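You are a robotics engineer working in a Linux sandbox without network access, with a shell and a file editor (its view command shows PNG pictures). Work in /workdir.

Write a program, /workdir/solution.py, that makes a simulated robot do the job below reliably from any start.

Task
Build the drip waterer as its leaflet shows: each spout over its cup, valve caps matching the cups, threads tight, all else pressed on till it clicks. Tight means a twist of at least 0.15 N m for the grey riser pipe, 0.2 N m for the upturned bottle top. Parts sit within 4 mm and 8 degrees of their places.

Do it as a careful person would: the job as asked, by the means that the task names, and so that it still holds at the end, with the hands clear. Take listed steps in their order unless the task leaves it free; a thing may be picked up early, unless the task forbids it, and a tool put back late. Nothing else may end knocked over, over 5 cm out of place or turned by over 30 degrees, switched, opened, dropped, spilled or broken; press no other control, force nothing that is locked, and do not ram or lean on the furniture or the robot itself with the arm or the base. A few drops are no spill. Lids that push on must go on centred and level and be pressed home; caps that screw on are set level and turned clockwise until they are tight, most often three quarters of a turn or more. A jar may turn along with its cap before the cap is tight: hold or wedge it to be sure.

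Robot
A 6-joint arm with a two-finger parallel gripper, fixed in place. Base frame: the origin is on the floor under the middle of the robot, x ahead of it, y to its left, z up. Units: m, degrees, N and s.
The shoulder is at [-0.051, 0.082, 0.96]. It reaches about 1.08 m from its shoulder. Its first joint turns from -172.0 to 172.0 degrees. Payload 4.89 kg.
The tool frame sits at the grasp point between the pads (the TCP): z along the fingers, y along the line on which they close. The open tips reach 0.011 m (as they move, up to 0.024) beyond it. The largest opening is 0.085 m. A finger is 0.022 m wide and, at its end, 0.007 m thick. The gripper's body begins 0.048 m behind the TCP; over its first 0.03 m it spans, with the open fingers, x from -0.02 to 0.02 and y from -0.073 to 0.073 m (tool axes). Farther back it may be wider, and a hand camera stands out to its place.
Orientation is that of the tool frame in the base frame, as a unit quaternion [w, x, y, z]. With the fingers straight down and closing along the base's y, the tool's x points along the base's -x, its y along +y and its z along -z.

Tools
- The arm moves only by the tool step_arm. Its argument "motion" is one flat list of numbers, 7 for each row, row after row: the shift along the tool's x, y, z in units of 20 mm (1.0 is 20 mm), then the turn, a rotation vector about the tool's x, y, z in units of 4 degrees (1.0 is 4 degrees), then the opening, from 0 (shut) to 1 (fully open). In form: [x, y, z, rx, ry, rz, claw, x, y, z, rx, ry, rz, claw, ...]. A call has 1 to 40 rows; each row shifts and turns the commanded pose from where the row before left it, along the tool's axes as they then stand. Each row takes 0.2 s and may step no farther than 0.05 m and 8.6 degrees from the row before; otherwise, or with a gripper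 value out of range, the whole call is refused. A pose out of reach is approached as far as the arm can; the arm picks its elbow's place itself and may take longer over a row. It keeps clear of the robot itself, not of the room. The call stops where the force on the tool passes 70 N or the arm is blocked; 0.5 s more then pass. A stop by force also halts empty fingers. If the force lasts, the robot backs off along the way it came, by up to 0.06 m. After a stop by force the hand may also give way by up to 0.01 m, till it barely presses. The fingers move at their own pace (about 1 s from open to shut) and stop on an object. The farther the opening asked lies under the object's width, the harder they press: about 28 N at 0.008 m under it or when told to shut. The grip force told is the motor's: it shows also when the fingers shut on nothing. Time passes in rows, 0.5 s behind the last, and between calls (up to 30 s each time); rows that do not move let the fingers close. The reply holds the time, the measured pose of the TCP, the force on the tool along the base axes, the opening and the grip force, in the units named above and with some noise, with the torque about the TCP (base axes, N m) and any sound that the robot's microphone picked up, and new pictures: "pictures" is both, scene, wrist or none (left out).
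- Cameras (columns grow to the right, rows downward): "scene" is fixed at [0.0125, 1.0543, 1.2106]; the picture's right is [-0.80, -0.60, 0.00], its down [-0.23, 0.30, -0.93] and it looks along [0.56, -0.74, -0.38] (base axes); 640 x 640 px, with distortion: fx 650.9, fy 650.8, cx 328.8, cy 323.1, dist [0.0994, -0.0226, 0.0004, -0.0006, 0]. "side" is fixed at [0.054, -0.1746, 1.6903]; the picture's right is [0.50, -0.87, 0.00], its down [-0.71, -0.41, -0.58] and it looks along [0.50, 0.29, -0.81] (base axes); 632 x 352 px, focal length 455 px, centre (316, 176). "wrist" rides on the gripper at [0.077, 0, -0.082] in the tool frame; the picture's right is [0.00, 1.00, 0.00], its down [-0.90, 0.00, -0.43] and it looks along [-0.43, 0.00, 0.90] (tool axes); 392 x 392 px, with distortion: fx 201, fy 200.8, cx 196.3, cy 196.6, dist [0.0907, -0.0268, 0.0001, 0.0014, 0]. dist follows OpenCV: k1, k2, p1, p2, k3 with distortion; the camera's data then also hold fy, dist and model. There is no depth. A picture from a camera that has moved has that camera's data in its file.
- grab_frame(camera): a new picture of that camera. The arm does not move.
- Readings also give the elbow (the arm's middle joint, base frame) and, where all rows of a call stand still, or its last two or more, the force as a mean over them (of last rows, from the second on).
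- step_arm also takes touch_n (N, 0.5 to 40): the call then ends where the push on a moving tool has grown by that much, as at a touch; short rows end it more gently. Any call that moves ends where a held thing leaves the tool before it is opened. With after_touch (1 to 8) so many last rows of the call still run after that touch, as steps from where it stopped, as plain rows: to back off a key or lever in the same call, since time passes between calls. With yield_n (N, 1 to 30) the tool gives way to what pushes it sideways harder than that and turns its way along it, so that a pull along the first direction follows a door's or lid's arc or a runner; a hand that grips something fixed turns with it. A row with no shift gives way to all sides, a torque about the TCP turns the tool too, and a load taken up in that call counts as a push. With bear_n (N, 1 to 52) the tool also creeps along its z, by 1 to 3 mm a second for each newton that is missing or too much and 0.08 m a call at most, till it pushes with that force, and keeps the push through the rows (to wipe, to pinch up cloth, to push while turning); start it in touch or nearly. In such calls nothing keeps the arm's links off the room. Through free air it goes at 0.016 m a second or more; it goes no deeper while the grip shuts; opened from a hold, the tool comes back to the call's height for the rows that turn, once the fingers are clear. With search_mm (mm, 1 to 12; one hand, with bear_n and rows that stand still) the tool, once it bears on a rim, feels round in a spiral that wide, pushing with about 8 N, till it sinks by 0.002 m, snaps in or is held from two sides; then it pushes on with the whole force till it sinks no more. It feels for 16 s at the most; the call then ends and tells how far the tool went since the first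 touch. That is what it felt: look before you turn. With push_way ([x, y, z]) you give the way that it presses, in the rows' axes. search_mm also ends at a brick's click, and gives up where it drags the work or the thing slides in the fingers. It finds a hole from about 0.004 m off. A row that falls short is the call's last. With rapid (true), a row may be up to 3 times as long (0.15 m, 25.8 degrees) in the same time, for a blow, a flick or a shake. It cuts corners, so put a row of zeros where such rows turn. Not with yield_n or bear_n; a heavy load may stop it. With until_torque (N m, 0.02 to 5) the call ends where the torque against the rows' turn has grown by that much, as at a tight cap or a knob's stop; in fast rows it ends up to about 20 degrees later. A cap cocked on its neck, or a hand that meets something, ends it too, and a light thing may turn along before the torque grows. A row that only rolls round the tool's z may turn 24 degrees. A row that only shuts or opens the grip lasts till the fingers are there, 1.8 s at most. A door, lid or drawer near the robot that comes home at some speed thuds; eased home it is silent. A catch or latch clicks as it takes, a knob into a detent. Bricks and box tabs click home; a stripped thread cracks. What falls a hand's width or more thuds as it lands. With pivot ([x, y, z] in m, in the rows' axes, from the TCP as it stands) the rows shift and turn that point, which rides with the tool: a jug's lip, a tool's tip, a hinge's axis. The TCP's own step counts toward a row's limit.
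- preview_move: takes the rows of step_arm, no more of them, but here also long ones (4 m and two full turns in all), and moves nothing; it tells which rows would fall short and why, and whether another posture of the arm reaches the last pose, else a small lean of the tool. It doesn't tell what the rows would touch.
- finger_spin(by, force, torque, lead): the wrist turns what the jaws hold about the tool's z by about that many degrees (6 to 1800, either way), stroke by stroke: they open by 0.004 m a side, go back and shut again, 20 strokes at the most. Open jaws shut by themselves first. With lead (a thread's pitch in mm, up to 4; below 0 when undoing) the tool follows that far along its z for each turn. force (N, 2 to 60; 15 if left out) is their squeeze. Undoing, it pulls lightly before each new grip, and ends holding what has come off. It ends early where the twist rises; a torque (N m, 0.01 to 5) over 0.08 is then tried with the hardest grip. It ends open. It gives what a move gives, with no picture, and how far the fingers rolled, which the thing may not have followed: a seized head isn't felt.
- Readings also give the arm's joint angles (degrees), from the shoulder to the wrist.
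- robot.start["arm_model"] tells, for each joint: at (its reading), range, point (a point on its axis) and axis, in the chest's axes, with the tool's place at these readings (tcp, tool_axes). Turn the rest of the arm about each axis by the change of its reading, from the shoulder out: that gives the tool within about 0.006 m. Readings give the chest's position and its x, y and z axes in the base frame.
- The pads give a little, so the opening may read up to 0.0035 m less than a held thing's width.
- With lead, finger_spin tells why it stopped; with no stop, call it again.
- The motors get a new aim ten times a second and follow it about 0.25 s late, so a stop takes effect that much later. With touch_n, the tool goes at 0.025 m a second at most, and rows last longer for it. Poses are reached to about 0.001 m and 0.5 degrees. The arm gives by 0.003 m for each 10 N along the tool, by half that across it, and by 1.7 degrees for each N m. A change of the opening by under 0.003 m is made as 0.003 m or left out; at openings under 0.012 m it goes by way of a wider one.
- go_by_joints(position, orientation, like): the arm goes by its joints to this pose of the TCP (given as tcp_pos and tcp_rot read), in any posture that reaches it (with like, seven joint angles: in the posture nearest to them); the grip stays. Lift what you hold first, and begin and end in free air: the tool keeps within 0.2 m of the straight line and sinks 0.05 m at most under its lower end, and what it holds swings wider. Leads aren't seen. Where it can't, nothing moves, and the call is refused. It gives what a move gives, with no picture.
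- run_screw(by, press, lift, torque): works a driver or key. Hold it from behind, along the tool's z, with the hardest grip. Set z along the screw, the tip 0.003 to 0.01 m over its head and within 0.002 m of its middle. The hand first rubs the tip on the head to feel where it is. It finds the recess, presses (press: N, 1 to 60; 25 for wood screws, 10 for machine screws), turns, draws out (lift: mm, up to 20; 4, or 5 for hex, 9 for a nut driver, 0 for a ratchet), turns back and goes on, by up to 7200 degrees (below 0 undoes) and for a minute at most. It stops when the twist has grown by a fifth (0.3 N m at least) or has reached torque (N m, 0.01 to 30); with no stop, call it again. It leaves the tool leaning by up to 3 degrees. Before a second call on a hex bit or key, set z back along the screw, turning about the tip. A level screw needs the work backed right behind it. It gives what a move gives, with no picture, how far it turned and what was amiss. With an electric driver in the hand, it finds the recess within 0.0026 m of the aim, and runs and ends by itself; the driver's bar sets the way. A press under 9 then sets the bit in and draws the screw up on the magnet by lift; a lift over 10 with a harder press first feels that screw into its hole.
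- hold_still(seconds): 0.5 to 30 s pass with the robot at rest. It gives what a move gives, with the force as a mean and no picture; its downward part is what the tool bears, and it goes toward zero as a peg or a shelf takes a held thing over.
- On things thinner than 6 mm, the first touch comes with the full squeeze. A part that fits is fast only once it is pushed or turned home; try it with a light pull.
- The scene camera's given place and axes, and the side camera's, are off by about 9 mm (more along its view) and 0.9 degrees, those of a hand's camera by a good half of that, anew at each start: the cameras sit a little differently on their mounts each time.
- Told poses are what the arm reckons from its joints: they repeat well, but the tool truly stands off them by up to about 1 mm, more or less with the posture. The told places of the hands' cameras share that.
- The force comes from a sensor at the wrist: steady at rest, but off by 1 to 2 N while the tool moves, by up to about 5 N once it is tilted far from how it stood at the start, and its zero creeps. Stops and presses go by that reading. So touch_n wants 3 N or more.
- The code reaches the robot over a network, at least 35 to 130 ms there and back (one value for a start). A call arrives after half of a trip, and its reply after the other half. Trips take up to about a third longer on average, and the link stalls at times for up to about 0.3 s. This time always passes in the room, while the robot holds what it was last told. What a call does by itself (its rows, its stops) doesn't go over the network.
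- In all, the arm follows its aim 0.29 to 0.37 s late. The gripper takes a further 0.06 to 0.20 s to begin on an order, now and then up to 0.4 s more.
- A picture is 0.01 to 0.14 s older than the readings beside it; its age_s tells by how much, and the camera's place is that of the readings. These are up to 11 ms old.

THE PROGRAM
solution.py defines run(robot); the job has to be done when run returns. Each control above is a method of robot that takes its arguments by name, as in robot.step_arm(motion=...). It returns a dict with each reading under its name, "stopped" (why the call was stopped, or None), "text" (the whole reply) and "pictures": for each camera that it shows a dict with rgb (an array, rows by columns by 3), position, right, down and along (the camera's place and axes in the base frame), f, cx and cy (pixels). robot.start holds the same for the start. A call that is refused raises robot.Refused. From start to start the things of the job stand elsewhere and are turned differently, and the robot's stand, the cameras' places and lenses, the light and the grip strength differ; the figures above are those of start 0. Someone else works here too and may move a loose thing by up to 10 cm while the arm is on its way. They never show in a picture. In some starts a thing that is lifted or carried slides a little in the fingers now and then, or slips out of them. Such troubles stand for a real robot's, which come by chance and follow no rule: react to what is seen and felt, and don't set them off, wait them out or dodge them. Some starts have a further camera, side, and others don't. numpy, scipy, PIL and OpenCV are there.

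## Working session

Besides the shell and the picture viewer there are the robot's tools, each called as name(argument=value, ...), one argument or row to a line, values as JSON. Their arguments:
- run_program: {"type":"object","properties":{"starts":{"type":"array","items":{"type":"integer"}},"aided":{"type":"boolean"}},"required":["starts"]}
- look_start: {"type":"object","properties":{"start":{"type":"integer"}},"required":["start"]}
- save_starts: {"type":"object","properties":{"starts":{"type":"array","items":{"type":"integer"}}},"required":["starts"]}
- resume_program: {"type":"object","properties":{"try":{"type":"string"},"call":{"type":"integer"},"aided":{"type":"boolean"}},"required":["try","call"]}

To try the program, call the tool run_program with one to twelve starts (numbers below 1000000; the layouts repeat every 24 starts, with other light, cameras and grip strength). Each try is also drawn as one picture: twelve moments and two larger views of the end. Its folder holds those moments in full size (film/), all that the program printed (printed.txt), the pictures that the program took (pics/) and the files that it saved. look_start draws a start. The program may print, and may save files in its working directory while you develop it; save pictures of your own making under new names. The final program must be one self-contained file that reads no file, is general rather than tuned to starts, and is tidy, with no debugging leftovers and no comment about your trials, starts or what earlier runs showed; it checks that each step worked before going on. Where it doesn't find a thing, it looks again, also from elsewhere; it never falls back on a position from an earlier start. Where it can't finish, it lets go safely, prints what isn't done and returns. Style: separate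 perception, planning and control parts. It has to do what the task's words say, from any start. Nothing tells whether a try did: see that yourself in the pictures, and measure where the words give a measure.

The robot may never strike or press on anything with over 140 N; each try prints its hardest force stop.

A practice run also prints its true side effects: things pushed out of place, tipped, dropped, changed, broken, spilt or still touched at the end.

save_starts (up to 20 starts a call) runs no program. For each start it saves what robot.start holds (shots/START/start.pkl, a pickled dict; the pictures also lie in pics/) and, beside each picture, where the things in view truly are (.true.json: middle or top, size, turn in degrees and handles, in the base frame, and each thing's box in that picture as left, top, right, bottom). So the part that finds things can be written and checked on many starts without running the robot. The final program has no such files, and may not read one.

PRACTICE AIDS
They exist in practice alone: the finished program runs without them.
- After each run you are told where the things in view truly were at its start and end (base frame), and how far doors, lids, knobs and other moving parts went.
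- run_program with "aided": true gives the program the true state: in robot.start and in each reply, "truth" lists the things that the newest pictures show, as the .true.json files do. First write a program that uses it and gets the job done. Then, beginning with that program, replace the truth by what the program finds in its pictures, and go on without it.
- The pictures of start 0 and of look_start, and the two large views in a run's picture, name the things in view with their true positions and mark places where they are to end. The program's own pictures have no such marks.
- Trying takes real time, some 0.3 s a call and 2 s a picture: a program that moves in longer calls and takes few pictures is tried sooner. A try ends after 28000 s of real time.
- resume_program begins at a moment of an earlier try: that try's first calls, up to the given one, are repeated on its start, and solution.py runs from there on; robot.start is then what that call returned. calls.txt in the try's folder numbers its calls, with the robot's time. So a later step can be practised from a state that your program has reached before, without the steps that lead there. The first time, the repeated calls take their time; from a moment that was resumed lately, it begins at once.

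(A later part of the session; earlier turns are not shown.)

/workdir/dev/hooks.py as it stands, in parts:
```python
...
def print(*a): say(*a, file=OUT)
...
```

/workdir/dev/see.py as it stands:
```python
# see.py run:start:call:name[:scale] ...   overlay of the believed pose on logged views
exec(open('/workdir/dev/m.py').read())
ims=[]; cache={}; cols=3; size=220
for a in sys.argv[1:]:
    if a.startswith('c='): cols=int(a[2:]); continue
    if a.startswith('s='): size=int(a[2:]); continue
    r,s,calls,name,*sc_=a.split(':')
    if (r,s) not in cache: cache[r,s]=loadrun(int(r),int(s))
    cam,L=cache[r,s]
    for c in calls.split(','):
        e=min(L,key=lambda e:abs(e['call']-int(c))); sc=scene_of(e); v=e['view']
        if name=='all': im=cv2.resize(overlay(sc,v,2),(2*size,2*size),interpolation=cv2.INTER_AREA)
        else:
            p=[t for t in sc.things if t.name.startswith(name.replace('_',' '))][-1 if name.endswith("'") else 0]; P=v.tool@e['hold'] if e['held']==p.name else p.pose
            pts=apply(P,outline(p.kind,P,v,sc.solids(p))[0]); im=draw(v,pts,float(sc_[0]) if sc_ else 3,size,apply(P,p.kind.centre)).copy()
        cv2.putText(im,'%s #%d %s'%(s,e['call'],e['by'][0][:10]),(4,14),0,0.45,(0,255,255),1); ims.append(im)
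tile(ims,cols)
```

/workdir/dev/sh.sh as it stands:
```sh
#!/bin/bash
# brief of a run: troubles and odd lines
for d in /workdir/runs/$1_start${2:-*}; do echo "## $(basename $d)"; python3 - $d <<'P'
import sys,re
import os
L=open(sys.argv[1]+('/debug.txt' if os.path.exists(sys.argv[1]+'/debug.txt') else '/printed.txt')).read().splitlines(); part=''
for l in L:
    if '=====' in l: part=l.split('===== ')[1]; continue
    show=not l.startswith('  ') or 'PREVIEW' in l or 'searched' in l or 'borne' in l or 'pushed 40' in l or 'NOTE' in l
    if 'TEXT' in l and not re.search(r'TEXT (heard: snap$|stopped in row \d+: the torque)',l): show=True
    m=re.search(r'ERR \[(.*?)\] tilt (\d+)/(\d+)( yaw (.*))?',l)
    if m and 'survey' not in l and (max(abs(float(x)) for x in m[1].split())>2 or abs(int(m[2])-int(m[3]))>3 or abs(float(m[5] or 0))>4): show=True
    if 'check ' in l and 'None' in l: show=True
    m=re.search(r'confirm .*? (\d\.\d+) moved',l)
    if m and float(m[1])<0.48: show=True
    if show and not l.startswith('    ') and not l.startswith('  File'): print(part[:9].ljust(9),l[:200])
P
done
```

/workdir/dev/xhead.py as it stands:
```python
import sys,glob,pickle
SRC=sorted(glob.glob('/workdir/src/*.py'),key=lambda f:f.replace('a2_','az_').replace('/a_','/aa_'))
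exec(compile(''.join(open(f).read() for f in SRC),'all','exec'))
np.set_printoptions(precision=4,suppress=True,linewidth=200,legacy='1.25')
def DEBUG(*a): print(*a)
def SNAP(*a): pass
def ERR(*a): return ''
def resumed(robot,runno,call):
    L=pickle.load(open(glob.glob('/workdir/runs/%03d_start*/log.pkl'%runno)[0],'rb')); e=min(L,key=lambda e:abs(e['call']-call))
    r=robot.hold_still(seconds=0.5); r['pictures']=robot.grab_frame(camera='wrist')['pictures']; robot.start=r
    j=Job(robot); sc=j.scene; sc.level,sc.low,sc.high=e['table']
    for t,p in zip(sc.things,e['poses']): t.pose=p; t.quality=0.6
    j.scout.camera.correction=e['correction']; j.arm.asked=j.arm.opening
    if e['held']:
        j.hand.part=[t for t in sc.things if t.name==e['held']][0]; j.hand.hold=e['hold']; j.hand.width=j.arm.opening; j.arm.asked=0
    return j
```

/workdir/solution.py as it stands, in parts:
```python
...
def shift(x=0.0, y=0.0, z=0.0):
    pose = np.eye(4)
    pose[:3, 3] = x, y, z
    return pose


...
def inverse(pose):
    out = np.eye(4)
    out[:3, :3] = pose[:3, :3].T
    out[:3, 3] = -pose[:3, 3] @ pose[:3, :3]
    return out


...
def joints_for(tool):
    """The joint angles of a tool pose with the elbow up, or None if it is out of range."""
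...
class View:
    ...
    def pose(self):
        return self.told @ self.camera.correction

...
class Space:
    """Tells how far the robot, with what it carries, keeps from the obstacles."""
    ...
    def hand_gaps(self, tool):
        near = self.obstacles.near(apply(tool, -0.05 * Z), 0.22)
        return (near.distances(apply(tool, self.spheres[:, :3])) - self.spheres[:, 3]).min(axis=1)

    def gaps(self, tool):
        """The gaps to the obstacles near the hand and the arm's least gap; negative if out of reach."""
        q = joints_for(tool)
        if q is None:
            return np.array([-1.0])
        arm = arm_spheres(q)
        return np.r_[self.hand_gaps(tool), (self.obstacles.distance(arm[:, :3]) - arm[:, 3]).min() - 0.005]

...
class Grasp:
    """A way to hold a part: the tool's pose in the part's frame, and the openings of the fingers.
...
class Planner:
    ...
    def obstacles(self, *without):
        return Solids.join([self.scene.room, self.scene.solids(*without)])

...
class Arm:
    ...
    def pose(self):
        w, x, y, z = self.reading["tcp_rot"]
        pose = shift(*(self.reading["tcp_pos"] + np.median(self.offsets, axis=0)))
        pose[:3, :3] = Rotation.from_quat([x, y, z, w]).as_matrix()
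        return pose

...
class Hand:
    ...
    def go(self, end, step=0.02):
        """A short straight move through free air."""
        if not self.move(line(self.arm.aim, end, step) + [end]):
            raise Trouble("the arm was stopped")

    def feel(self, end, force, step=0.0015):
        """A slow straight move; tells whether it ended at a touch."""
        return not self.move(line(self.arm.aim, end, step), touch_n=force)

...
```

```bash
cd /workdir; grep -n "white cup's spout" -A7 runs/023_start18/debug.txt | cut -c1-220 | head -40; grep -n "strainer" runs/023_start18/debug.txt | cut -c1-200 | sed -n 2,20p
```

```text
2:  55s #47 survey [('base', 0.78, 'ERR [ 0.8  1.2 -0.9] tilt 0/0 yaw -0.2'), ('leaflet', 0.48, ''), ('spout rack', 0.79, ''), ('block', 0.84, ''), ('red cup', 0.66, 'ERR [ 0.2  0.8 -0.9] tilt 0/0 yaw 2.0'), ('yellow cup
3-  55s #47 ===== red cup
4-  77s #56 confirm red cup 0.66 moved [0.     0.0001 0.    ] ERR [ 0.7  1.2 -0.9] tilt 0/0 yaw -1.9
5-  82s #58 grasp (0.033, 0.009, 0.008, 0, inf) 210
6-  82s #59 checked 0.57 0.59 0.2
7-  82s #59 check red cup [0. 0. 0.] ERR [ 0.7  1.2 -0.9] tilt 0/0 yaw -1.9
8-  89s #63 NOTE slips {'strainer': 0.15, 'yellow cup': 0.0}
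9-  97s #67 checked 0.64 0.7 0.3
--
148:  635s #396 ===== white cup's spout
149:  648s #405 confirm white cup's spout 0.71 moved [-0.0003 -0.0004  0.    ] ERR [ 0.8 -0.8 -0.9] tilt 0/1 yaw 0.2
150-  652s #407 grasp (0.037, 0.006, 0.008, -12, inf) 180
151-  652s #408 checked 0.56 0.59 0.3
152:  652s #408 check white cup's spout [0. 0. 0.] ERR [ 0.8 -0.8 -0.9] tilt 0/1 yaw 0.2
153:white cup's spout: the fingers met something
154:  659s #411 ===== white cup's spout
155:  669s #420 confirm white cup's spout 0.72 moved [0.0003 0.0001 0.0007] ERR [ 0.9  0.2 -0.2] tilt 0/1 yaw -0.3
156-  674s #422 grasp (0.037, 0.006, 0.008, -12, inf) 180
157-  674s #423 checked 0.61 0.64 0.3
158:  674s #423 check white cup's spout [0. 0. 0.] ERR [ 0.9  0.2 -0.2] tilt 0/1 yaw -0.3
159:white cup's spout: the fingers met something
160:  680s #426 ===== white cup's spout
161:  691s #435 confirm white cup's spout 0.7 moved [-0.     -0.0002 -0.0006] ERR [ 1.1  0.1 -0.7] tilt 0/1 yaw -0.9
162-  695s #437 grasp (0.037, 0.006, 0.008, -12, inf) 180
163-  695s #438 checked 0.61 0.61 0.2
164:  695s #438 check white cup's spout [0. 0. 0.] ERR [ 1.1  0.1 -0.7] tilt 0/1 yaw -0.9
165:white cup's spout: the fingers met something
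166:  702s #441 ===== white cup's spout
167:  712s #450 confirm white cup's spout 0.67 moved [-0.0001  0.      0.0002] ERR [ 0.9  0.1 -0.6] tilt 0/1 yaw -0.7
168-  717s #452 grasp (0.037, 0.006, 0.008, -12, inf) 180
169-  717s #453 checked 0.59 0.59 0.2
170:  717s #453 check white cup's spout [0. 0. 0.] ERR [ 0.9  0.1 -0.6] tilt 0/1 yaw -0.7
171:white cup's spout: the fingers met something
172:  723s #456 ===== white cup's spout
173:  734s #465 confirm white cup's spout 0.69 moved [-0.     -0.0002  0.0002] ERR [ 0.8 -0.1 -0.4] tilt 0/1 yaw -0.6
174-  738s #467 grasp (0.037, 0.006, 0.008, -12, inf) 180
175-  738s #468 checked 0.61 0.62 0.3
176:  738s #468 check white cup's spout [0. 0. 0.] ERR [ 0.8 -0.1 -0.4] tilt 0/1 yaw -0.6
177:white cup's spout: the fingers met something
178-  745s #471 ===== drain cap
8:  89s #63 NOTE slips {'strainer': 0.15, 'yellow cup': 0.0}
214:  977s #579 ===== strainer
215:  988s #588 confirm strainer 0.78 moved [ 0.0001 -0.0005  0.    ] ERR [ 0.8  0.7 -0.4] tilt 0/0
218:  993s #591 check strainer [0. 0. 0.] ERR [ 0.8  0.7 -0.4] tilt 0/0
220:  1004s #598 NOTE let go of strainer at [0.609 0.593 0.891]
221:strainer: it slipped out of the fingers
222:  1007s #600 ===== strainer
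223:  1020s #609 confirm strainer 0.05 moved [ 0.0001 -0.0012  0.    ] ERR [-32.4 -11.8  11.6] tilt 0/83
224:  1020s #609 searched for strainer 0.72 [[0.998, -0.045, 0.041], [0.62, 0.606, 0.728]]
225:  1034s #618 confirm strainer 0.71 moved [ 0.0007 -0.0014 -0.0036] ERR [ 0.5  0.2 -1.4] tilt 83/83
226:strainer: there is no way to take it
227:  1039s #619 ===== strainer
228:  1052s #628 confirm strainer 0.71 moved [-0.      0.0005  0.    ] ERR [ 0.4  0.3 -1.4] tilt 83/83
229:strainer: there is no way to take it
230:  1056s #629 ===== strainer
231:  1069s #638 confirm strainer 0.71 moved [0.0002 0.0009 0.    ] ERR [ 0.6  0.7 -1.4] tilt 83/83
232:strainer: there is no way to take it
233:  1073s #639 ===== strainer
234:  1086s #648 confirm strainer 0.68 moved [-0.0003 -0.0004  0.    ] ERR [ 0.4  0.5 -1.4] tilt 83/83
```

```bash
cd /workdir; sed -n '405,413p' runs/023_start18/calls.txt | cut -c1-300; python dev/see.py 23:18:408,414,417:all 23:18:612,615,618:all c=3 s=220
```

```text
405 647.6 s grab_frame
406 648.2 s preview_move
407 652.3 s step_arm
408 652.4 s grab_frame
409 653.5 s step_arm
410 656.9 s step_arm
411 658.7 s step_arm
412 659.0 s preview_move
413 661.1 s step_arm
```

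View /workdir/v/a.png

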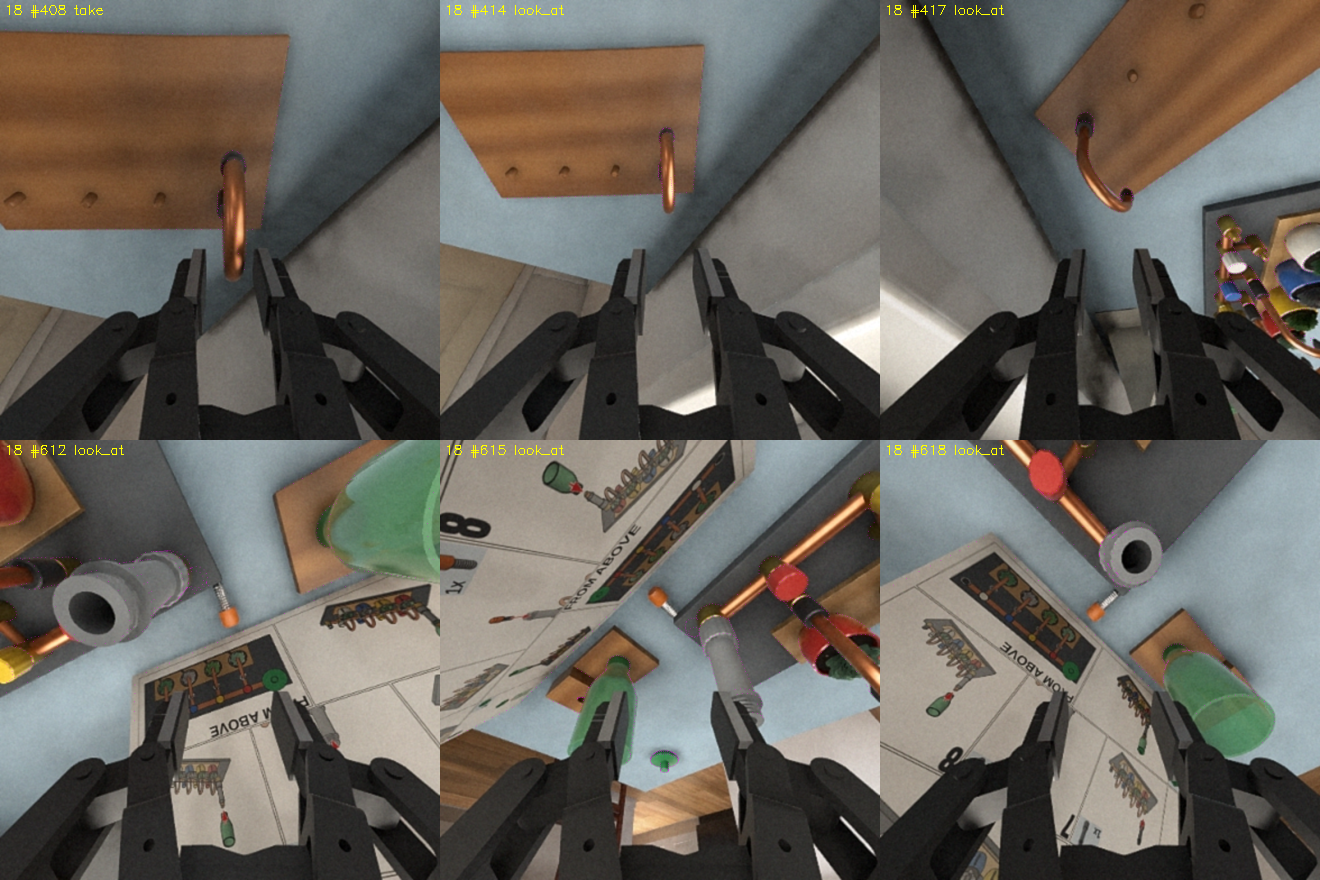

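```bash
cd /workdir; python - <<'E'
import glob,re,collections
C=collections.Counter()
for f in glob.glob('runs/02[1-3]_start*/debug.txt')+glob.glob('runs/02[0-1]_start*/printed.txt'):
    L=open(f).read().splitlines(); part=''
    for i,l in enumerate(L):
        if '=====' in l: part=l.split('===== ')[1]
        if ' grasp (' in l and 'spout' in part:
            bad=any('met something' in x for x in L[i:i+4])
            C[l.split('grasp ')[1],bad]+=1
for k,v in sorted(C.items()): print(k,v)
E
cat src/c_arm.py | sed -n 50,106p
```

```text
('(0.016, 0.005, 0.008, -55, 0.0045) 273.55482198096206', False) 1
('(0.016, 0.005, 0.008, 110, inf) 2.175599400555755', False) 1
('(0.037, 0.006, 0.008, -12, inf) 180', True) 10
('(0.037, 0.006, 0.008, -12, inf) 330', False) 1
('(0.037, 0.006, 0.008, -36, inf) 255', False) 1
('(0.037, 0.006, 0.008, -45, 0.0045) 81.71763942572959', False) 1
('(0.037, 0.006, 0.008, -55, 0.0045) 82.00276591674535', False) 1
('(0.037, 0.006, 0.008, -55, 0.0045) 87.91955306807085', False) 1
('(0.037, 0.006, 0.008, 0) 180', False) 19
('(0.037, 0.006, 0.008, 0, inf) 0', False) 1
('(0.037, 0.006, 0.008, 0, inf) 180', False) 8
('(0.037, 0.006, 0.008, 12) 195', False) 31
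('(0.037, 0.006, 0.008, 12) 210', False) 15
('(0.037, 0.006, 0.008, 12, inf) 150', False) 2
('(0.037, 0.006, 0.008, 12, inf) 165', False) 10
('(0.037, 0.006, 0.008, 12, inf) 195', False) 11
('(0.037, 0.006, 0.008, 12, inf) 210', False) 8
('(0.037, 0.006, 0.008, 24) 180', False) 5
('(0.037, 0.006, 0.008, 45, 0.0045) -96.73883882894957', False) 1
('(0.037, 0.006, 0.008, 55, 0.0045) 105.48808837883018', False) 1
('(0.068, 0.018, 0.008, -110, 0.0045) 235.8800749159331', False) 1
('(0.068, 0.018, 0.008, -45, 0.0045) 81.70042367282649', False) 1
('(0.068, 0.018, 0.008, 12) 165', False) 2
('(0.068, 0.018, 0.008, 24) 165', False) 2


CAMERA_MOUNT = shift(0.07694, -0.00007, -0.08134) @ turn(Y, -25.48) @ turn(Z, 90)


def tip_reach(opening):
    """How far the fingertips stand beyond the tool's point."""
    return np.sqrt(0.0575 ** 2 - (opening / 2 - 0.0057) ** 2) - 0.033


def fingertip_edges():
    """Points and tangents of the edges that the camera sees of the tips of the fully open fingers."""
    corners = np.array([(9.1, 50.7, 0.2), (9.1, 50.7, 10.2), (9.1, 42.3, 10.2), (-10.2, 42.3, 10.2),
                        (-10.2, 42.3, -14.8)]) / 1000
    edges = [(a * [1, side, 1], b * [1, side, 1]) for side in (-1, 1) for a, b in zip(corners, corners[1:])]
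    return (np.concatenate([np.linspace(a, b, 7)[1:-1] for a, b in edges]),
            np.repeat([unit(b - a) for a, b in edges], 5, axis=0))


def link(start, end, width, thickness):
    """A flat link of a finger between two (y, z) points of the tool frame."""
    (y0, z0), (y1, z1) = start, end
    pose = shift(0, (y0 + y1) / 2, (z0 + z1) / 2) @ turn(X, -np.degrees(np.arctan2(y1 - y0, z1 - z0)))
    return Solids([pose], [[width / 2, thickness / 2, (np.hypot(y1 - y0, z1 - z0) + thickness) / 2]], [False])


@functools.lru_cache(maxsize=None)
def hand_solids(opening_mm):
    """The gripper without its camera, in the tool frame."""
    inner, tip = opening_mm / 2000, tip_reach(opening_mm / 1000)
    knuckle = np.array([inner + 0.0075, tip - 0.0445])
    joint = knuckle + [0.018, -0.0065]
    swing = np.arctan2(0.037, 0.044) - np.arctan2(knuckle[0] - 0.0132, knuckle[1] + 0.0775) - 0.119
    crank = np.array([0.0306 + 0.0317 * np.cos(swing), -0.0835 + 0.0317 * np.sin(swing)])
    finger = Solids.join([cuboid((-0.011, 0.011), (inner, inner + 0.0075), (tip - 0.0375, tip)),
                          link(knuckle + [0.001, 0.020], joint, 0.016, 0.012),
                          link(knuckle, (0.0132, -0.0775), 0.039, 0.013),
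                          link(joint, crank, 0.027, 0.013), link(crank, (0.0306, -0.0835), 0.027, 0.013)])
    return Solids.join([finger, finger.moved(turn(Z, 180)), cuboid((-0.02, 0.02), (-0.04, 0.04), (-0.1, -0.063)),
                        rod(-0.16 * Z, -0.08 * Z, 0.04)])


@functools.lru_cache(maxsize=None)
def hand_spheres(opening_mm):
    """The gripper with its camera and bracket, in the tool frame."""
    extras = [(0.083, 0, -0.094, 0.027), (0.056, 0, -0.11, 0.016), (0, 0, -0.165, 0.046), (0, 0, -0.2, 0.046),
              *((-0.044, y, z, 0.019) for y in (-0.01, 0.01) for z in (-0.082, -0.102))]
    return np.r_[hand_solids(opening_mm).spheres(), extras]


def arm_spheres(q):
    """The wrist, the forearm and the elbow."""
    elbow, wrist, centre, normal, tool = arm_frames(q)
    bend = wrist + WRIST_SIDE * normal
    chains = [(elbow, wrist, 9, 0.055), (elbow, elbow + 0.14 * normal, 3, 0.075), (wrist, bend, 4, 0.055),
              (bend - 0.15 * (centre - bend), centre, 3, 0.055), (centre, centre - 0.02 * tool[:3, 2], 2, 0.055)]
    return np.concatenate([np.c_[np.linspace(a, b, n), np.full(n, r)] for a, b, n, r in chains])
```

```bash
cd /workdir; cat dev/xhead.py > solution.py; cat >> solution.py <<'E'
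def run(robot):
    j=resumed(robot,23,408)
E
sed -i 's#runs/%03d_start\*/log.pkl.%runno#runs/%03d_start%s/log.pkl'"'"'%(runno,start)#; s#def resumed(robot,runno,call)#def resumed(robot,runno,call,start="*")#' dev/xhead.py; cat dev/xhead.py | sed -n 8,10p
cat dev/xhead.py > solution.py; cat >> solution.py <<'E'
def run(robot):
    j=resumed(robot,23,408,18); sc=j.scene
    part=[p for p in sc.parts if p.name=="white cup's spout"][0]
    g=Grasp(0.037,0.010,0.006,0.008,180,-12); tool=part.pose@g.tool
    sp=Space(j.planner.obstacles(part),g.opening)
    print('own',Space(part.kind.solids,g.opening).hand_gaps(g.tool).min(),'gaps',sp.gaps(tool), sc.low, sc.high, joints_for(tool))
    print(j.arm.reading['text'])
    j.hand.go(tool @ shift(z=min((inverse(tool) @ j.arm.aim)[2, 3], 0)))
    print(j.hand.feel(tool,8,step=0.005)); print(j.arm.reading['text']); print((inverse(tool)@j.arm.pose)[:3,3])
    robot.grab_frame(camera='scene'); robot.grab_frame(camera='wrist')
E
```

```text
def resumed(robot,runno,call,start="*"):
    L=pickle.load(open(glob.glob('/workdir/runs/%03d_start%s/log.pkl'%(runno,start))[0],'rb')); e=min(L,key=lambda e:abs(e['call']-call))
    r=robot.hold_still(seconds=0.5); r['pictures']=robot.grab_frame(camera='wrist')['pictures']; robot.start=r
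```

resume_program(
  try="023_start18",
  call=408,
  aided=true,
)

```text
start 18: the program ran to its end; ended at 658 s after 6 calls; force stops 0; side effects: dw spout3 is still touched; picture: runs/024_start18/film.png
truly, at the start (base frame, m): slate waterer base middle [0.552, 0.406, 0.749], turned -86.0 degrees; red succulent cup middle [0.354, 0.432, 0.757], turned 125.0 degrees; orange strainer middle [0.649, 0.636, 0.74], turned 89.0 degrees; blue succulent cup middle [0.333, 0.108, 0.757], turned -112.0 degrees; white succulent cup middle [0.391, 0.704, 0.757], turned 141.0 degrees; yellow succulent cup middle [0.496, 0.681, 0.757], turned -177.0 degrees; blue valve cap middle [0.352, 0.601, 0.73], turned 45.0 degrees; yellow valve cap middle [0.42, 0.127, 0.73], turned -19.0 degrees; copper spout middle [0.657, 0.03, 0.787], turned -151.0 degrees; copper spout middle [0.604, 0.001, 0.787], turned -151.0 degrees; copper spout middle [0.709, 0.059, 0.787], turned -151.0 degrees; white valve cap middle [0.396, 0.202, 0.73], turned 141.0 degrees; copper spout middle [0.761, 0.089, 0.787], turned -151.0 degrees; black drain cap middle [0.424, 0.423, 0.73], turned -17.0 degrees; grey riser pipe middle [0.54, 0.837, 0.735], turned 43.0 degrees; red valve cap middle [0.345, 0.513, 0.73], turned -141.0 degrees
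truly, at the end (base frame, m): slate waterer base middle [0.552, 0.406, 0.749], turned -86.0 degrees; red succulent cup middle [0.497, 0.493, 0.775], turned -145.0 degrees; orange strainer middle [0.649, 0.636, 0.74], turned 89.0 degrees; blue succulent cup middle [0.506, 0.344, 0.775], turned -148.0 degrees; white succulent cup middle [0.512, 0.269, 0.775], turned -145.0 degrees; yellow succulent cup middle [0.502, 0.419, 0.775], turned -148.0 degrees; blue valve cap middle [0.612, 0.355, 0.775], turned 18.0 degrees; yellow valve cap middle [0.607, 0.43, 0.775], turned 11.0 degrees; copper spout middle [0.54, 0.426, 0.82], turned -87.0 degrees; copper spout middle [0.535, 0.5, 0.82], turned -86.0 degrees; copper spout middle [0.546, 0.35, 0.82], turned -86.0 degrees; white valve cap middle [0.617, 0.28, 0.775], turned 152.0 degrees; copper spout middle [0.761, 0.088, 0.787], turned -151.0 degrees; black drain cap middle [0.424, 0.423, 0.73], turned -17.0 degrees; grey riser pipe middle [0.538, 0.84, 0.734], turned 118.0 degrees; red valve cap middle [0.602, 0.505, 0.775], turned -154.0 degrees
own 0.004830201776643106 gaps [0.042  0.0568 0.0768 0.0268 0.1324 0.1282 0.1256 0.03   0.0227 0.0426 0.098  0.1488 0.0676] [ 0.265 -0.225] [0.885 1.025] [ -1.9519  43.1529  88.0215 137.4434 100.2529  58.3184]
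time_s: 653.5
tcp_pos: [0.7669, 0.0763, 0.845]
tcp_rot: [0.091, 0.504, 0.857, -0.055]
ft_force: [-0.2, 0.2, -0.1]
mean force: [-0.12, 0.13, 0.08]
torque: [-0.01, -0.04, 0.0]
opening: 0.0264
finger_force: 0.2
joint angles: [-1.1, 37.7, 0.0, 87.4, 131.2, 100.6, 59.2]
elbow: [0.32, 0.002, 1.2961]
chest position: [-0.0, 0.0, 0.9599]
chest axes: [[1.0, 0.0, 0.0], [0.0, 1.0, 0.0], [0.0, 0.0, 1.0]]
True
time_s: 658.1
tcp_pos: [0.7744, 0.0667, 0.7945]
tcp_rot: [0.089, 0.504, 0.858, -0.05]
ft_force: [0.3, 0.8, 1.1]
torque: [-0.05, 0.06, -0.03]
opening: 0.0264
finger_force: 0.0
joint angles: [-2.1, 42.4, 0.0, 87.8, 136.5, 99.9, 58.3]
elbow: [0.347, -0.003, 1.2739]
joints allow a turn about the tool's z of: [110.0, -230.0]
chest position: [-0.0, 0.0, 0.9599]
chest axes: [[1.0, 0.0, 0.0], [0.0, 1.0, 0.0], [0.0, 0.0, 1.0]]
stopped in row 13: the force on the tool changed by as much as was asked; the commanded pose now lies on the row's line, as far along as the tool got
[-0.0008  0.0008 -0.0083]
```

```bash
cd /workdir; ls runs/024_start18/pics runs/024_start18/film | head -30; python - <<'E'
import cv2,glob,numpy as np
fs=sorted(glob.glob('/workdir/runs/024_start18/pics/*.png'))[-2:]
ims=[cv2.resize(cv2.imread(f),(640,640)) for f in fs]
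cv2.imwrite('/workdir/v/a.png',np.hstack(ims))
E
```

```text
runs/024_start18/film:
00_0s.png
01_24s.png
02_69s.png
03_97s.png
04_127s.png
05_160s.png
06_224s.png
07_280s.png
08_355s.png
09_442s.png
10_616s.png
11_658s.png

runs/024_start18/pics:
456_wrist.json
456_wrist.png
458_wrist.json
458_wrist.png
461_scene.json
461_scene.png
462_wrist.json
462_wrist.png
```

View /workdir/v/a.png

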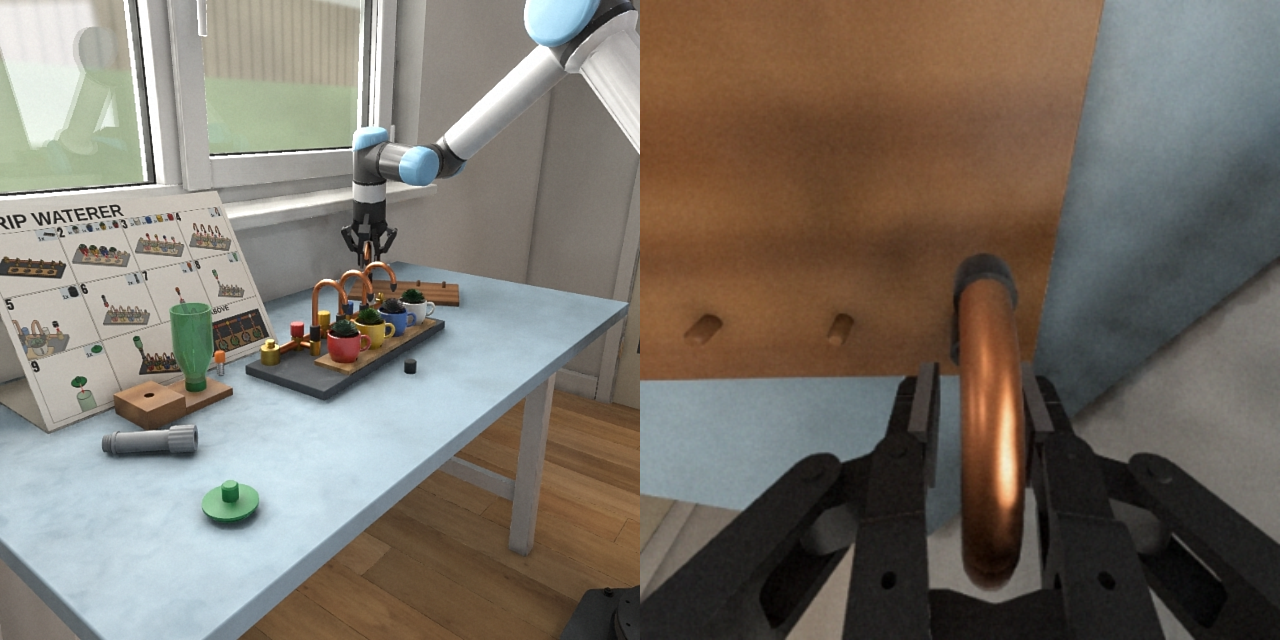

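```bash
cd /workdir; cat > dev/r1.sh <<'E'
#!/bin/bash
# first round only
dev/sh.sh $1 $2 | awk '/^review/{n++} n<4' | grep -v "searched for" | cut -c1-${3:-165}
E
chmod +x dev/r1.sh; for s in 22 3; do dev/r1.sh 023 $s | head -50; done
```

```text
## 023_start22
red cup     86s #63 NOTE slips {"red cup's spout": 0.15, 'drain cap': 0.15}
yellow va   325s #208 pushed 40 [0.5621 0.4412 0.809 ] ['snap']
blue valv   377s #240 pushed 40 [0.5621 0.3663 0.8089] ['snap']
red cup's   461s #292 NOTE let go of red cup's spout at [0.662 0.121 0.751]
red cup's red cup's spout: it slipped out of the fingers
red cup's   476s #303 confirm red cup's spout 0.03 moved [-0.0021  0.0032  0.0081] ERR [37.2 18.7 62.1] tilt 0/94 yaw -59.6
red cup's   489s #312 confirm red cup's spout 0.54 moved [ 0.001  -0.0004 -0.0012] ERR [-1.3 -1.3  0.3] tilt 92/94 yaw -111.4
red cup's   506s #315 check red cup's spout [0. 0. 0.] ERR [-1.3 -1.3  0.3] tilt 92/94 yaw -111.4
red cup's red cup's spout: the arm finds no way there
blue cup'   636s #388 confirm blue cup's spout 0.73 moved [ 0.0002 -0.0004  0.    ] ERR [-0.2 -2.6  0. ] tilt 0/1 yaw 0.1
blue cup'   642s #391 check blue cup's spout [0. 0. 0.] ERR [-0.2 -2.6  0. ] tilt 0/1 yaw 0.1
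white cup   680s #414 confirm white cup's spout 0.56 moved [-0.002   0.0009  0.0017] ERR [-1.3 -0.8  1.6] tilt 92/94 yaw -110.4
white cup   693s #417 check white cup's spout [0. 0. 0.] ERR [-1.3 -0.8  1.6] tilt 92/94 yaw -110.4
white cup   731s #438 confirm white cup's spout 0.57 moved [ 0.0019 -0.0004 -0.0028] ERR [-1.9 -1.2 -1.2] tilt 0/4 yaw 0.6
white cup   735s #441 check white cup's spout [0. 0. 0.] ERR [-1.9 -1.2 -1.2] tilt 0/4 yaw 0.6
drain cap   809s #481 NOTE let go of drain cap at [0.436 0.164 0.748]
drain cap drain cap: it slipped out of the fingers
drain cap   823s #492 confirm drain cap 0.45 moved [ 0.0071 -0.0262 -0.0019] ERR [ 73.8 -15.  -11.8] tilt 90/87
review      1416s #764 confirm strainer 0.0 moved [0. 0. 0.] ERR [-0.6 -1.6 -0.5] tilt 0/0
strainer    1435s #773 confirm strainer 0.0 moved [0. 0. 0.] ERR [-0.6 -1.6 -0.5] tilt 0/0
strainer    1449s #782 confirm strainer 0.22 moved [ 0.003   0.0058 -0.0319] ERR [ -56.9 -141.7 -124.2] tilt 83/0
strainer    1464s #791 confirm strainer 0.24 moved [-0.0064 -0.0019  0.0203] ERR [ -63.1 -144.2  -41.1] tilt 61/0
strainer    1521s #824 confirm strainer 0.28 moved [ 0.0014  0.0003 -0.0103] ERR [ -94.6 -224.9  -47.8] tilt 83/0
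strainer    1542s #833 confirm strainer 0.14 moved [ 0.0025  0.0026 -0.0064] ERR [ -71.8 -109.3  -82.2] tilt 83/0
strainer    1582s #874 TEXT heard: pop
strainer    1594s #883 TEXT stops so far: 1, the hardest at 91 N | stopped in row 15: the force on the tool passed its limit at 91 N (the readings are from after the
strainer  strainer: the arm was stopped on its way
strainer    1598s #884 TEXT stops so far: 1, the hardest at 91 N
strainer    1600s #886 TEXT stops so far: 1, the hardest at 91 N
strainer    1604s #889 TEXT stops so far: 1, the hardest at 91 N
strainer    1612s #892 TEXT stops so far: 1, the hardest at 91 N
strainer    1617s #893 confirm strainer 0.0 moved [0. 0. 0.] ERR [-61.6 -26.6  -0.5] tilt 0/0
strainer    1617s #895 TEXT stops so far: 1, the hardest at 91 N
strainer    1623s #898 TEXT stops so far: 1, the hardest at 91 N
strainer    1627s #901 TEXT stops so far: 1, the hardest at 91 N
strainer    1632s #902 confirm strainer 0.2 moved [ 0.0204 -0.0052  0.0065] ERR [  40.7 -131.5 -142.5] tilt 83/0
strainer    1632s #904 TEXT stops so far: 1, the hardest at 91 N
strainer    1639s #907 TEXT stops so far: 1, the hardest at 91 N
strainer    1644s #910 TEXT stops so far: 1, the hardest at 91 N
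strainer    1648s #911 confirm strainer 0.0 moved [0. 0. 0.] ERR [  -8.5 -135.1 -127.7] tilt 30/0
strainer    1648s #913 TEXT stops so far: 1, the hardest at 91 N
strainer    1655s #916 TEXT stops so far: 1, the hardest at 91 N
strainer    1660s #919 TEXT stops so far: 1, the hardest at 91 N
strainer    1667s #922 TEXT stops so far: 1, the hardest at 91 N
strainer    1678s #925 TEXT stops so far: 1, the hardest at 91 N
strainer    1683s #928 TEXT stops so far: 1, the hardest at 91 N
strainer    1686s #929 confirm strainer 0.0 moved [ 0.0005 -0.0007  0.    ] ERR [  21.1 -303.1 -142.5] tilt 83/0
strainer    1686s #931 TEXT stops so far: 1, the hardest at 91 N
strainer    1695s #934 TEXT stops so far: 1, the hardest at 91 N
## 023_start3
red cup     69s #51 PREVIEW would fall short: row 9, 10, 11 (row 9: the arm would meet the robot's body; short by 0.001 m and 5.0 degrees; no clear posture reaches t
red cup     69s #52 PREVIEW would fall short: row 10, 11, 12, 13 (row 10: the arm would meet the robot's body; short by 0.001 m and 5.0 degrees; no clear posture rea
red cup     69s #53 PREVIEW would fall short: row 10, 11, 12, 13 (row 10: the arm would meet the robot's body; short by 0.001 m and 5.0 degrees; no clear posture rea
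red cup     69s #54 PREVIEW would fall short: row 14 (row 14: the arm would meet the robot's body; short by 0.013 m and 0.0 degrees; no clear posture reaches the las
red cup     69s #55 PREVIEW would fall short: row 10, 11, 12, 13 (row 10: the arm would meet the robot's body; short by 0.001 m and 5.0 degrees; no clear posture rea
red cup     89s #68 NOTE slips {'riser pipe': 0.0, 'blue cup': 0.3}
blue cup    175s #121 NOTE let go of blue cup at [ 0.403 -0.057  0.749]
blue cup  blue cup: it slipped out of the fingers
blue cup    189s #132 confirm blue cup 0.15 moved [0.0005 0.0043 0.    ] ERR [12.  40.8  0.4] tilt 0/0 yaw -18.7
yellow va   371s #244 pushed 40 [0.539  0.1935 0.8096] ['snap']
white val   470s #307 pushed 40 [0.5145 0.0448 0.8097] ['snap']
white cup   650s #414 pushed 40 [0.4775 0.0505 0.8193] ['snap']
drain cap   658s #421 PREVIEW would fall short: row 12, 13, 14 (row 12: the arm would meet the robot's body; short by 0.001 m and 4.0 degrees; no clear posture reach
drain cap   658s #422 PREVIEW would fall short: row 15 (row 15: the arm would meet the robot's body; short by 0.008 m and 0.0 degrees; no clear posture reaches the l
drain cap   658s #423 PREVIEW would fall short: row 15 (row 15: the arm would meet the robot's body; short by 0.032 m and 2.0 degrees; no clear posture reaches the l
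drain cap   658s #424 PREVIEW would fall short: row 15 (row 15: the arm would meet the robot's body; short by 0.008 m and 0.0 degrees; no clear posture reaches the l
drain cap   658s #425 PREVIEW would fall short: row 16 (row 16: the arm would meet the robot's body; short by 0.035 m and 0.0 degrees; no clear posture reaches the l
riser pip   733s #472 NOTE let go of riser pipe at [0.493 0.469 0.756]
riser pip riser pipe: it slipped out of the fingers
review      1160s #667 confirm strainer 0.0 moved [0. 0. 0.] ERR [-0.1 -0.5 -0.1] tilt 0/0
strainer    1178s #676 confirm strainer 0.0 moved [0. 0. 0.] ERR [-0.1 -0.5 -0.1] tilt 0/0
strainer    1192s #685 confirm strainer 0.17 moved [-0.0106  0.0026 -0.0097] ERR [ -62.3 -141.9 -125. ] tilt 83/0
strainer    1207s #694 confirm strainer 0.17 moved [-0.0117  0.0017  0.0043] ERR [-125.3   18.5 -123.8] tilt 83/0
strainer    1244s #712 confirm strainer 0.13 moved [ 0.0131  0.0039 -0.0064] ERR [-100.4 -208.9  -55.3] tilt 26/0
strainer    1260s #721 confirm strainer 0.28 moved [0.0046 0.0077 0.0153] ERR [-110.5 -215.6  -35.8] tilt 42/0
strainer    1302s #745 confirm strainer 0.16 moved [ 0.0004 -0.0024 -0.007 ] ERR [ -76.7  -17.7 -122.3] tilt 83/0
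strainer    1322s #754 confirm strainer 0.2 moved [-0.0043 -0.0212 -0.0055] ERR [ -94.4 -136.9  -45.1] tilt 83/0
strainer    1423s #835 confirm strainer 0.24 moved [ 0.0028 -0.0036 -0.0192] ERR [ -76.3 -102.4  -61.2] tilt 83/0
strainer    1450s #844 confirm strainer 0.22 moved [-0.0044 -0.0087  0.0308] ERR [-171.  -263.6   -0. ] tilt 119/0
strainer  strainer: there is no way to take it
strainer    1471s #854 confirm strainer 0.26 moved [0.0004 0.0046 0.0361] ERR [-152.9 -207.9  -18.6] tilt 83/0
strainer    1485s #863 confirm strainer 0.17 moved [-0.0033  0.0013  0.0021] ERR [-50.4 -91.6 -30.7] tilt 83/0
strainer    1502s #872 confirm strainer 0.25 moved [ 0.0088 -0.0125 -0.0229] ERR [ -20.3 -106.9 -108.5] tilt 106/0
strainer    1539s #890 confirm strainer 0.33 moved [0.001  0.0002 0.006 ] ERR [  -1.8  -43.1 -101.6] tilt 127/0
strainer    1567s #900 confirm strainer 0.16 moved [-0.0008 -0.0126  0.0022] ERR [  -7.   -23.8 -129.1] tilt 0/0
strainer    1607s #924 confirm strainer 0.23 moved [-0.0043  0.0053  0.0257] ERR [-136.6 -187.2  -48.5] tilt 28/0
strainer    1629s #933 confirm strainer 0.3 moved [-0.0071 -0.0104  0.02  ] ERR [-147.  -200.5  -11.8] tilt 60/0
strainer  strainer: there is no way to take it
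strainer    1740s #1015 confirm strainer 0.34 moved [0.0036 0.0048 0.0043] ERR [-138.  -179.6  -69.7] tilt 83/0
strainer    1755s #1024 confirm strainer 0.3 moved [ 0.0103  0.0074 -0.0182] ERR [-13.7 -34.5 -57.7] tilt 137/0
strainer    1772s #1033 confirm strainer 0.23 moved [0.0119 0.0291 0.0329] ERR [ -47.7 -117.3 -114.1] tilt 83/0
strainer    1808s #1050 TEXT heard: pop
strainer    1812s #1051 confirm strainer 0.16 moved [ 0.0046 -0.0065  0.0009] ERR [   7.8  -20.9 -122.6] tilt 83/0
strainer    1840s #1061 confirm strainer 0.07 moved [-0.0061  0.0147 -0.001 ] ERR [  -9.5   -0.8 -135.6] tilt 83/0
strainer    1881s #1085 confirm strainer 0.0 moved [ 0.0031  0.0144 -0.0021] ERR [-109.3 -212.3 -143.1] tilt 83/0
strainer    1900s #1094 confirm strainer 0.28 moved [-0.0043  0.0057  0.0336] ERR [-131.4 -191.6  -48.8] tilt 32/0
strainer    2006s #1175 confirm strainer 0.28 moved [ 0.0029 -0.0032  0.0031] ERR [-153.8 -183.6  -19. ] tilt 83/0
strainer  strainer: there is no way to take it
strainer    2028s #1185 confirm strainer 0.39 moved [ 0.0011 -0.0008 -0.0012] ERR [-124.5 -184.   -89.4] tilt 137/0
```

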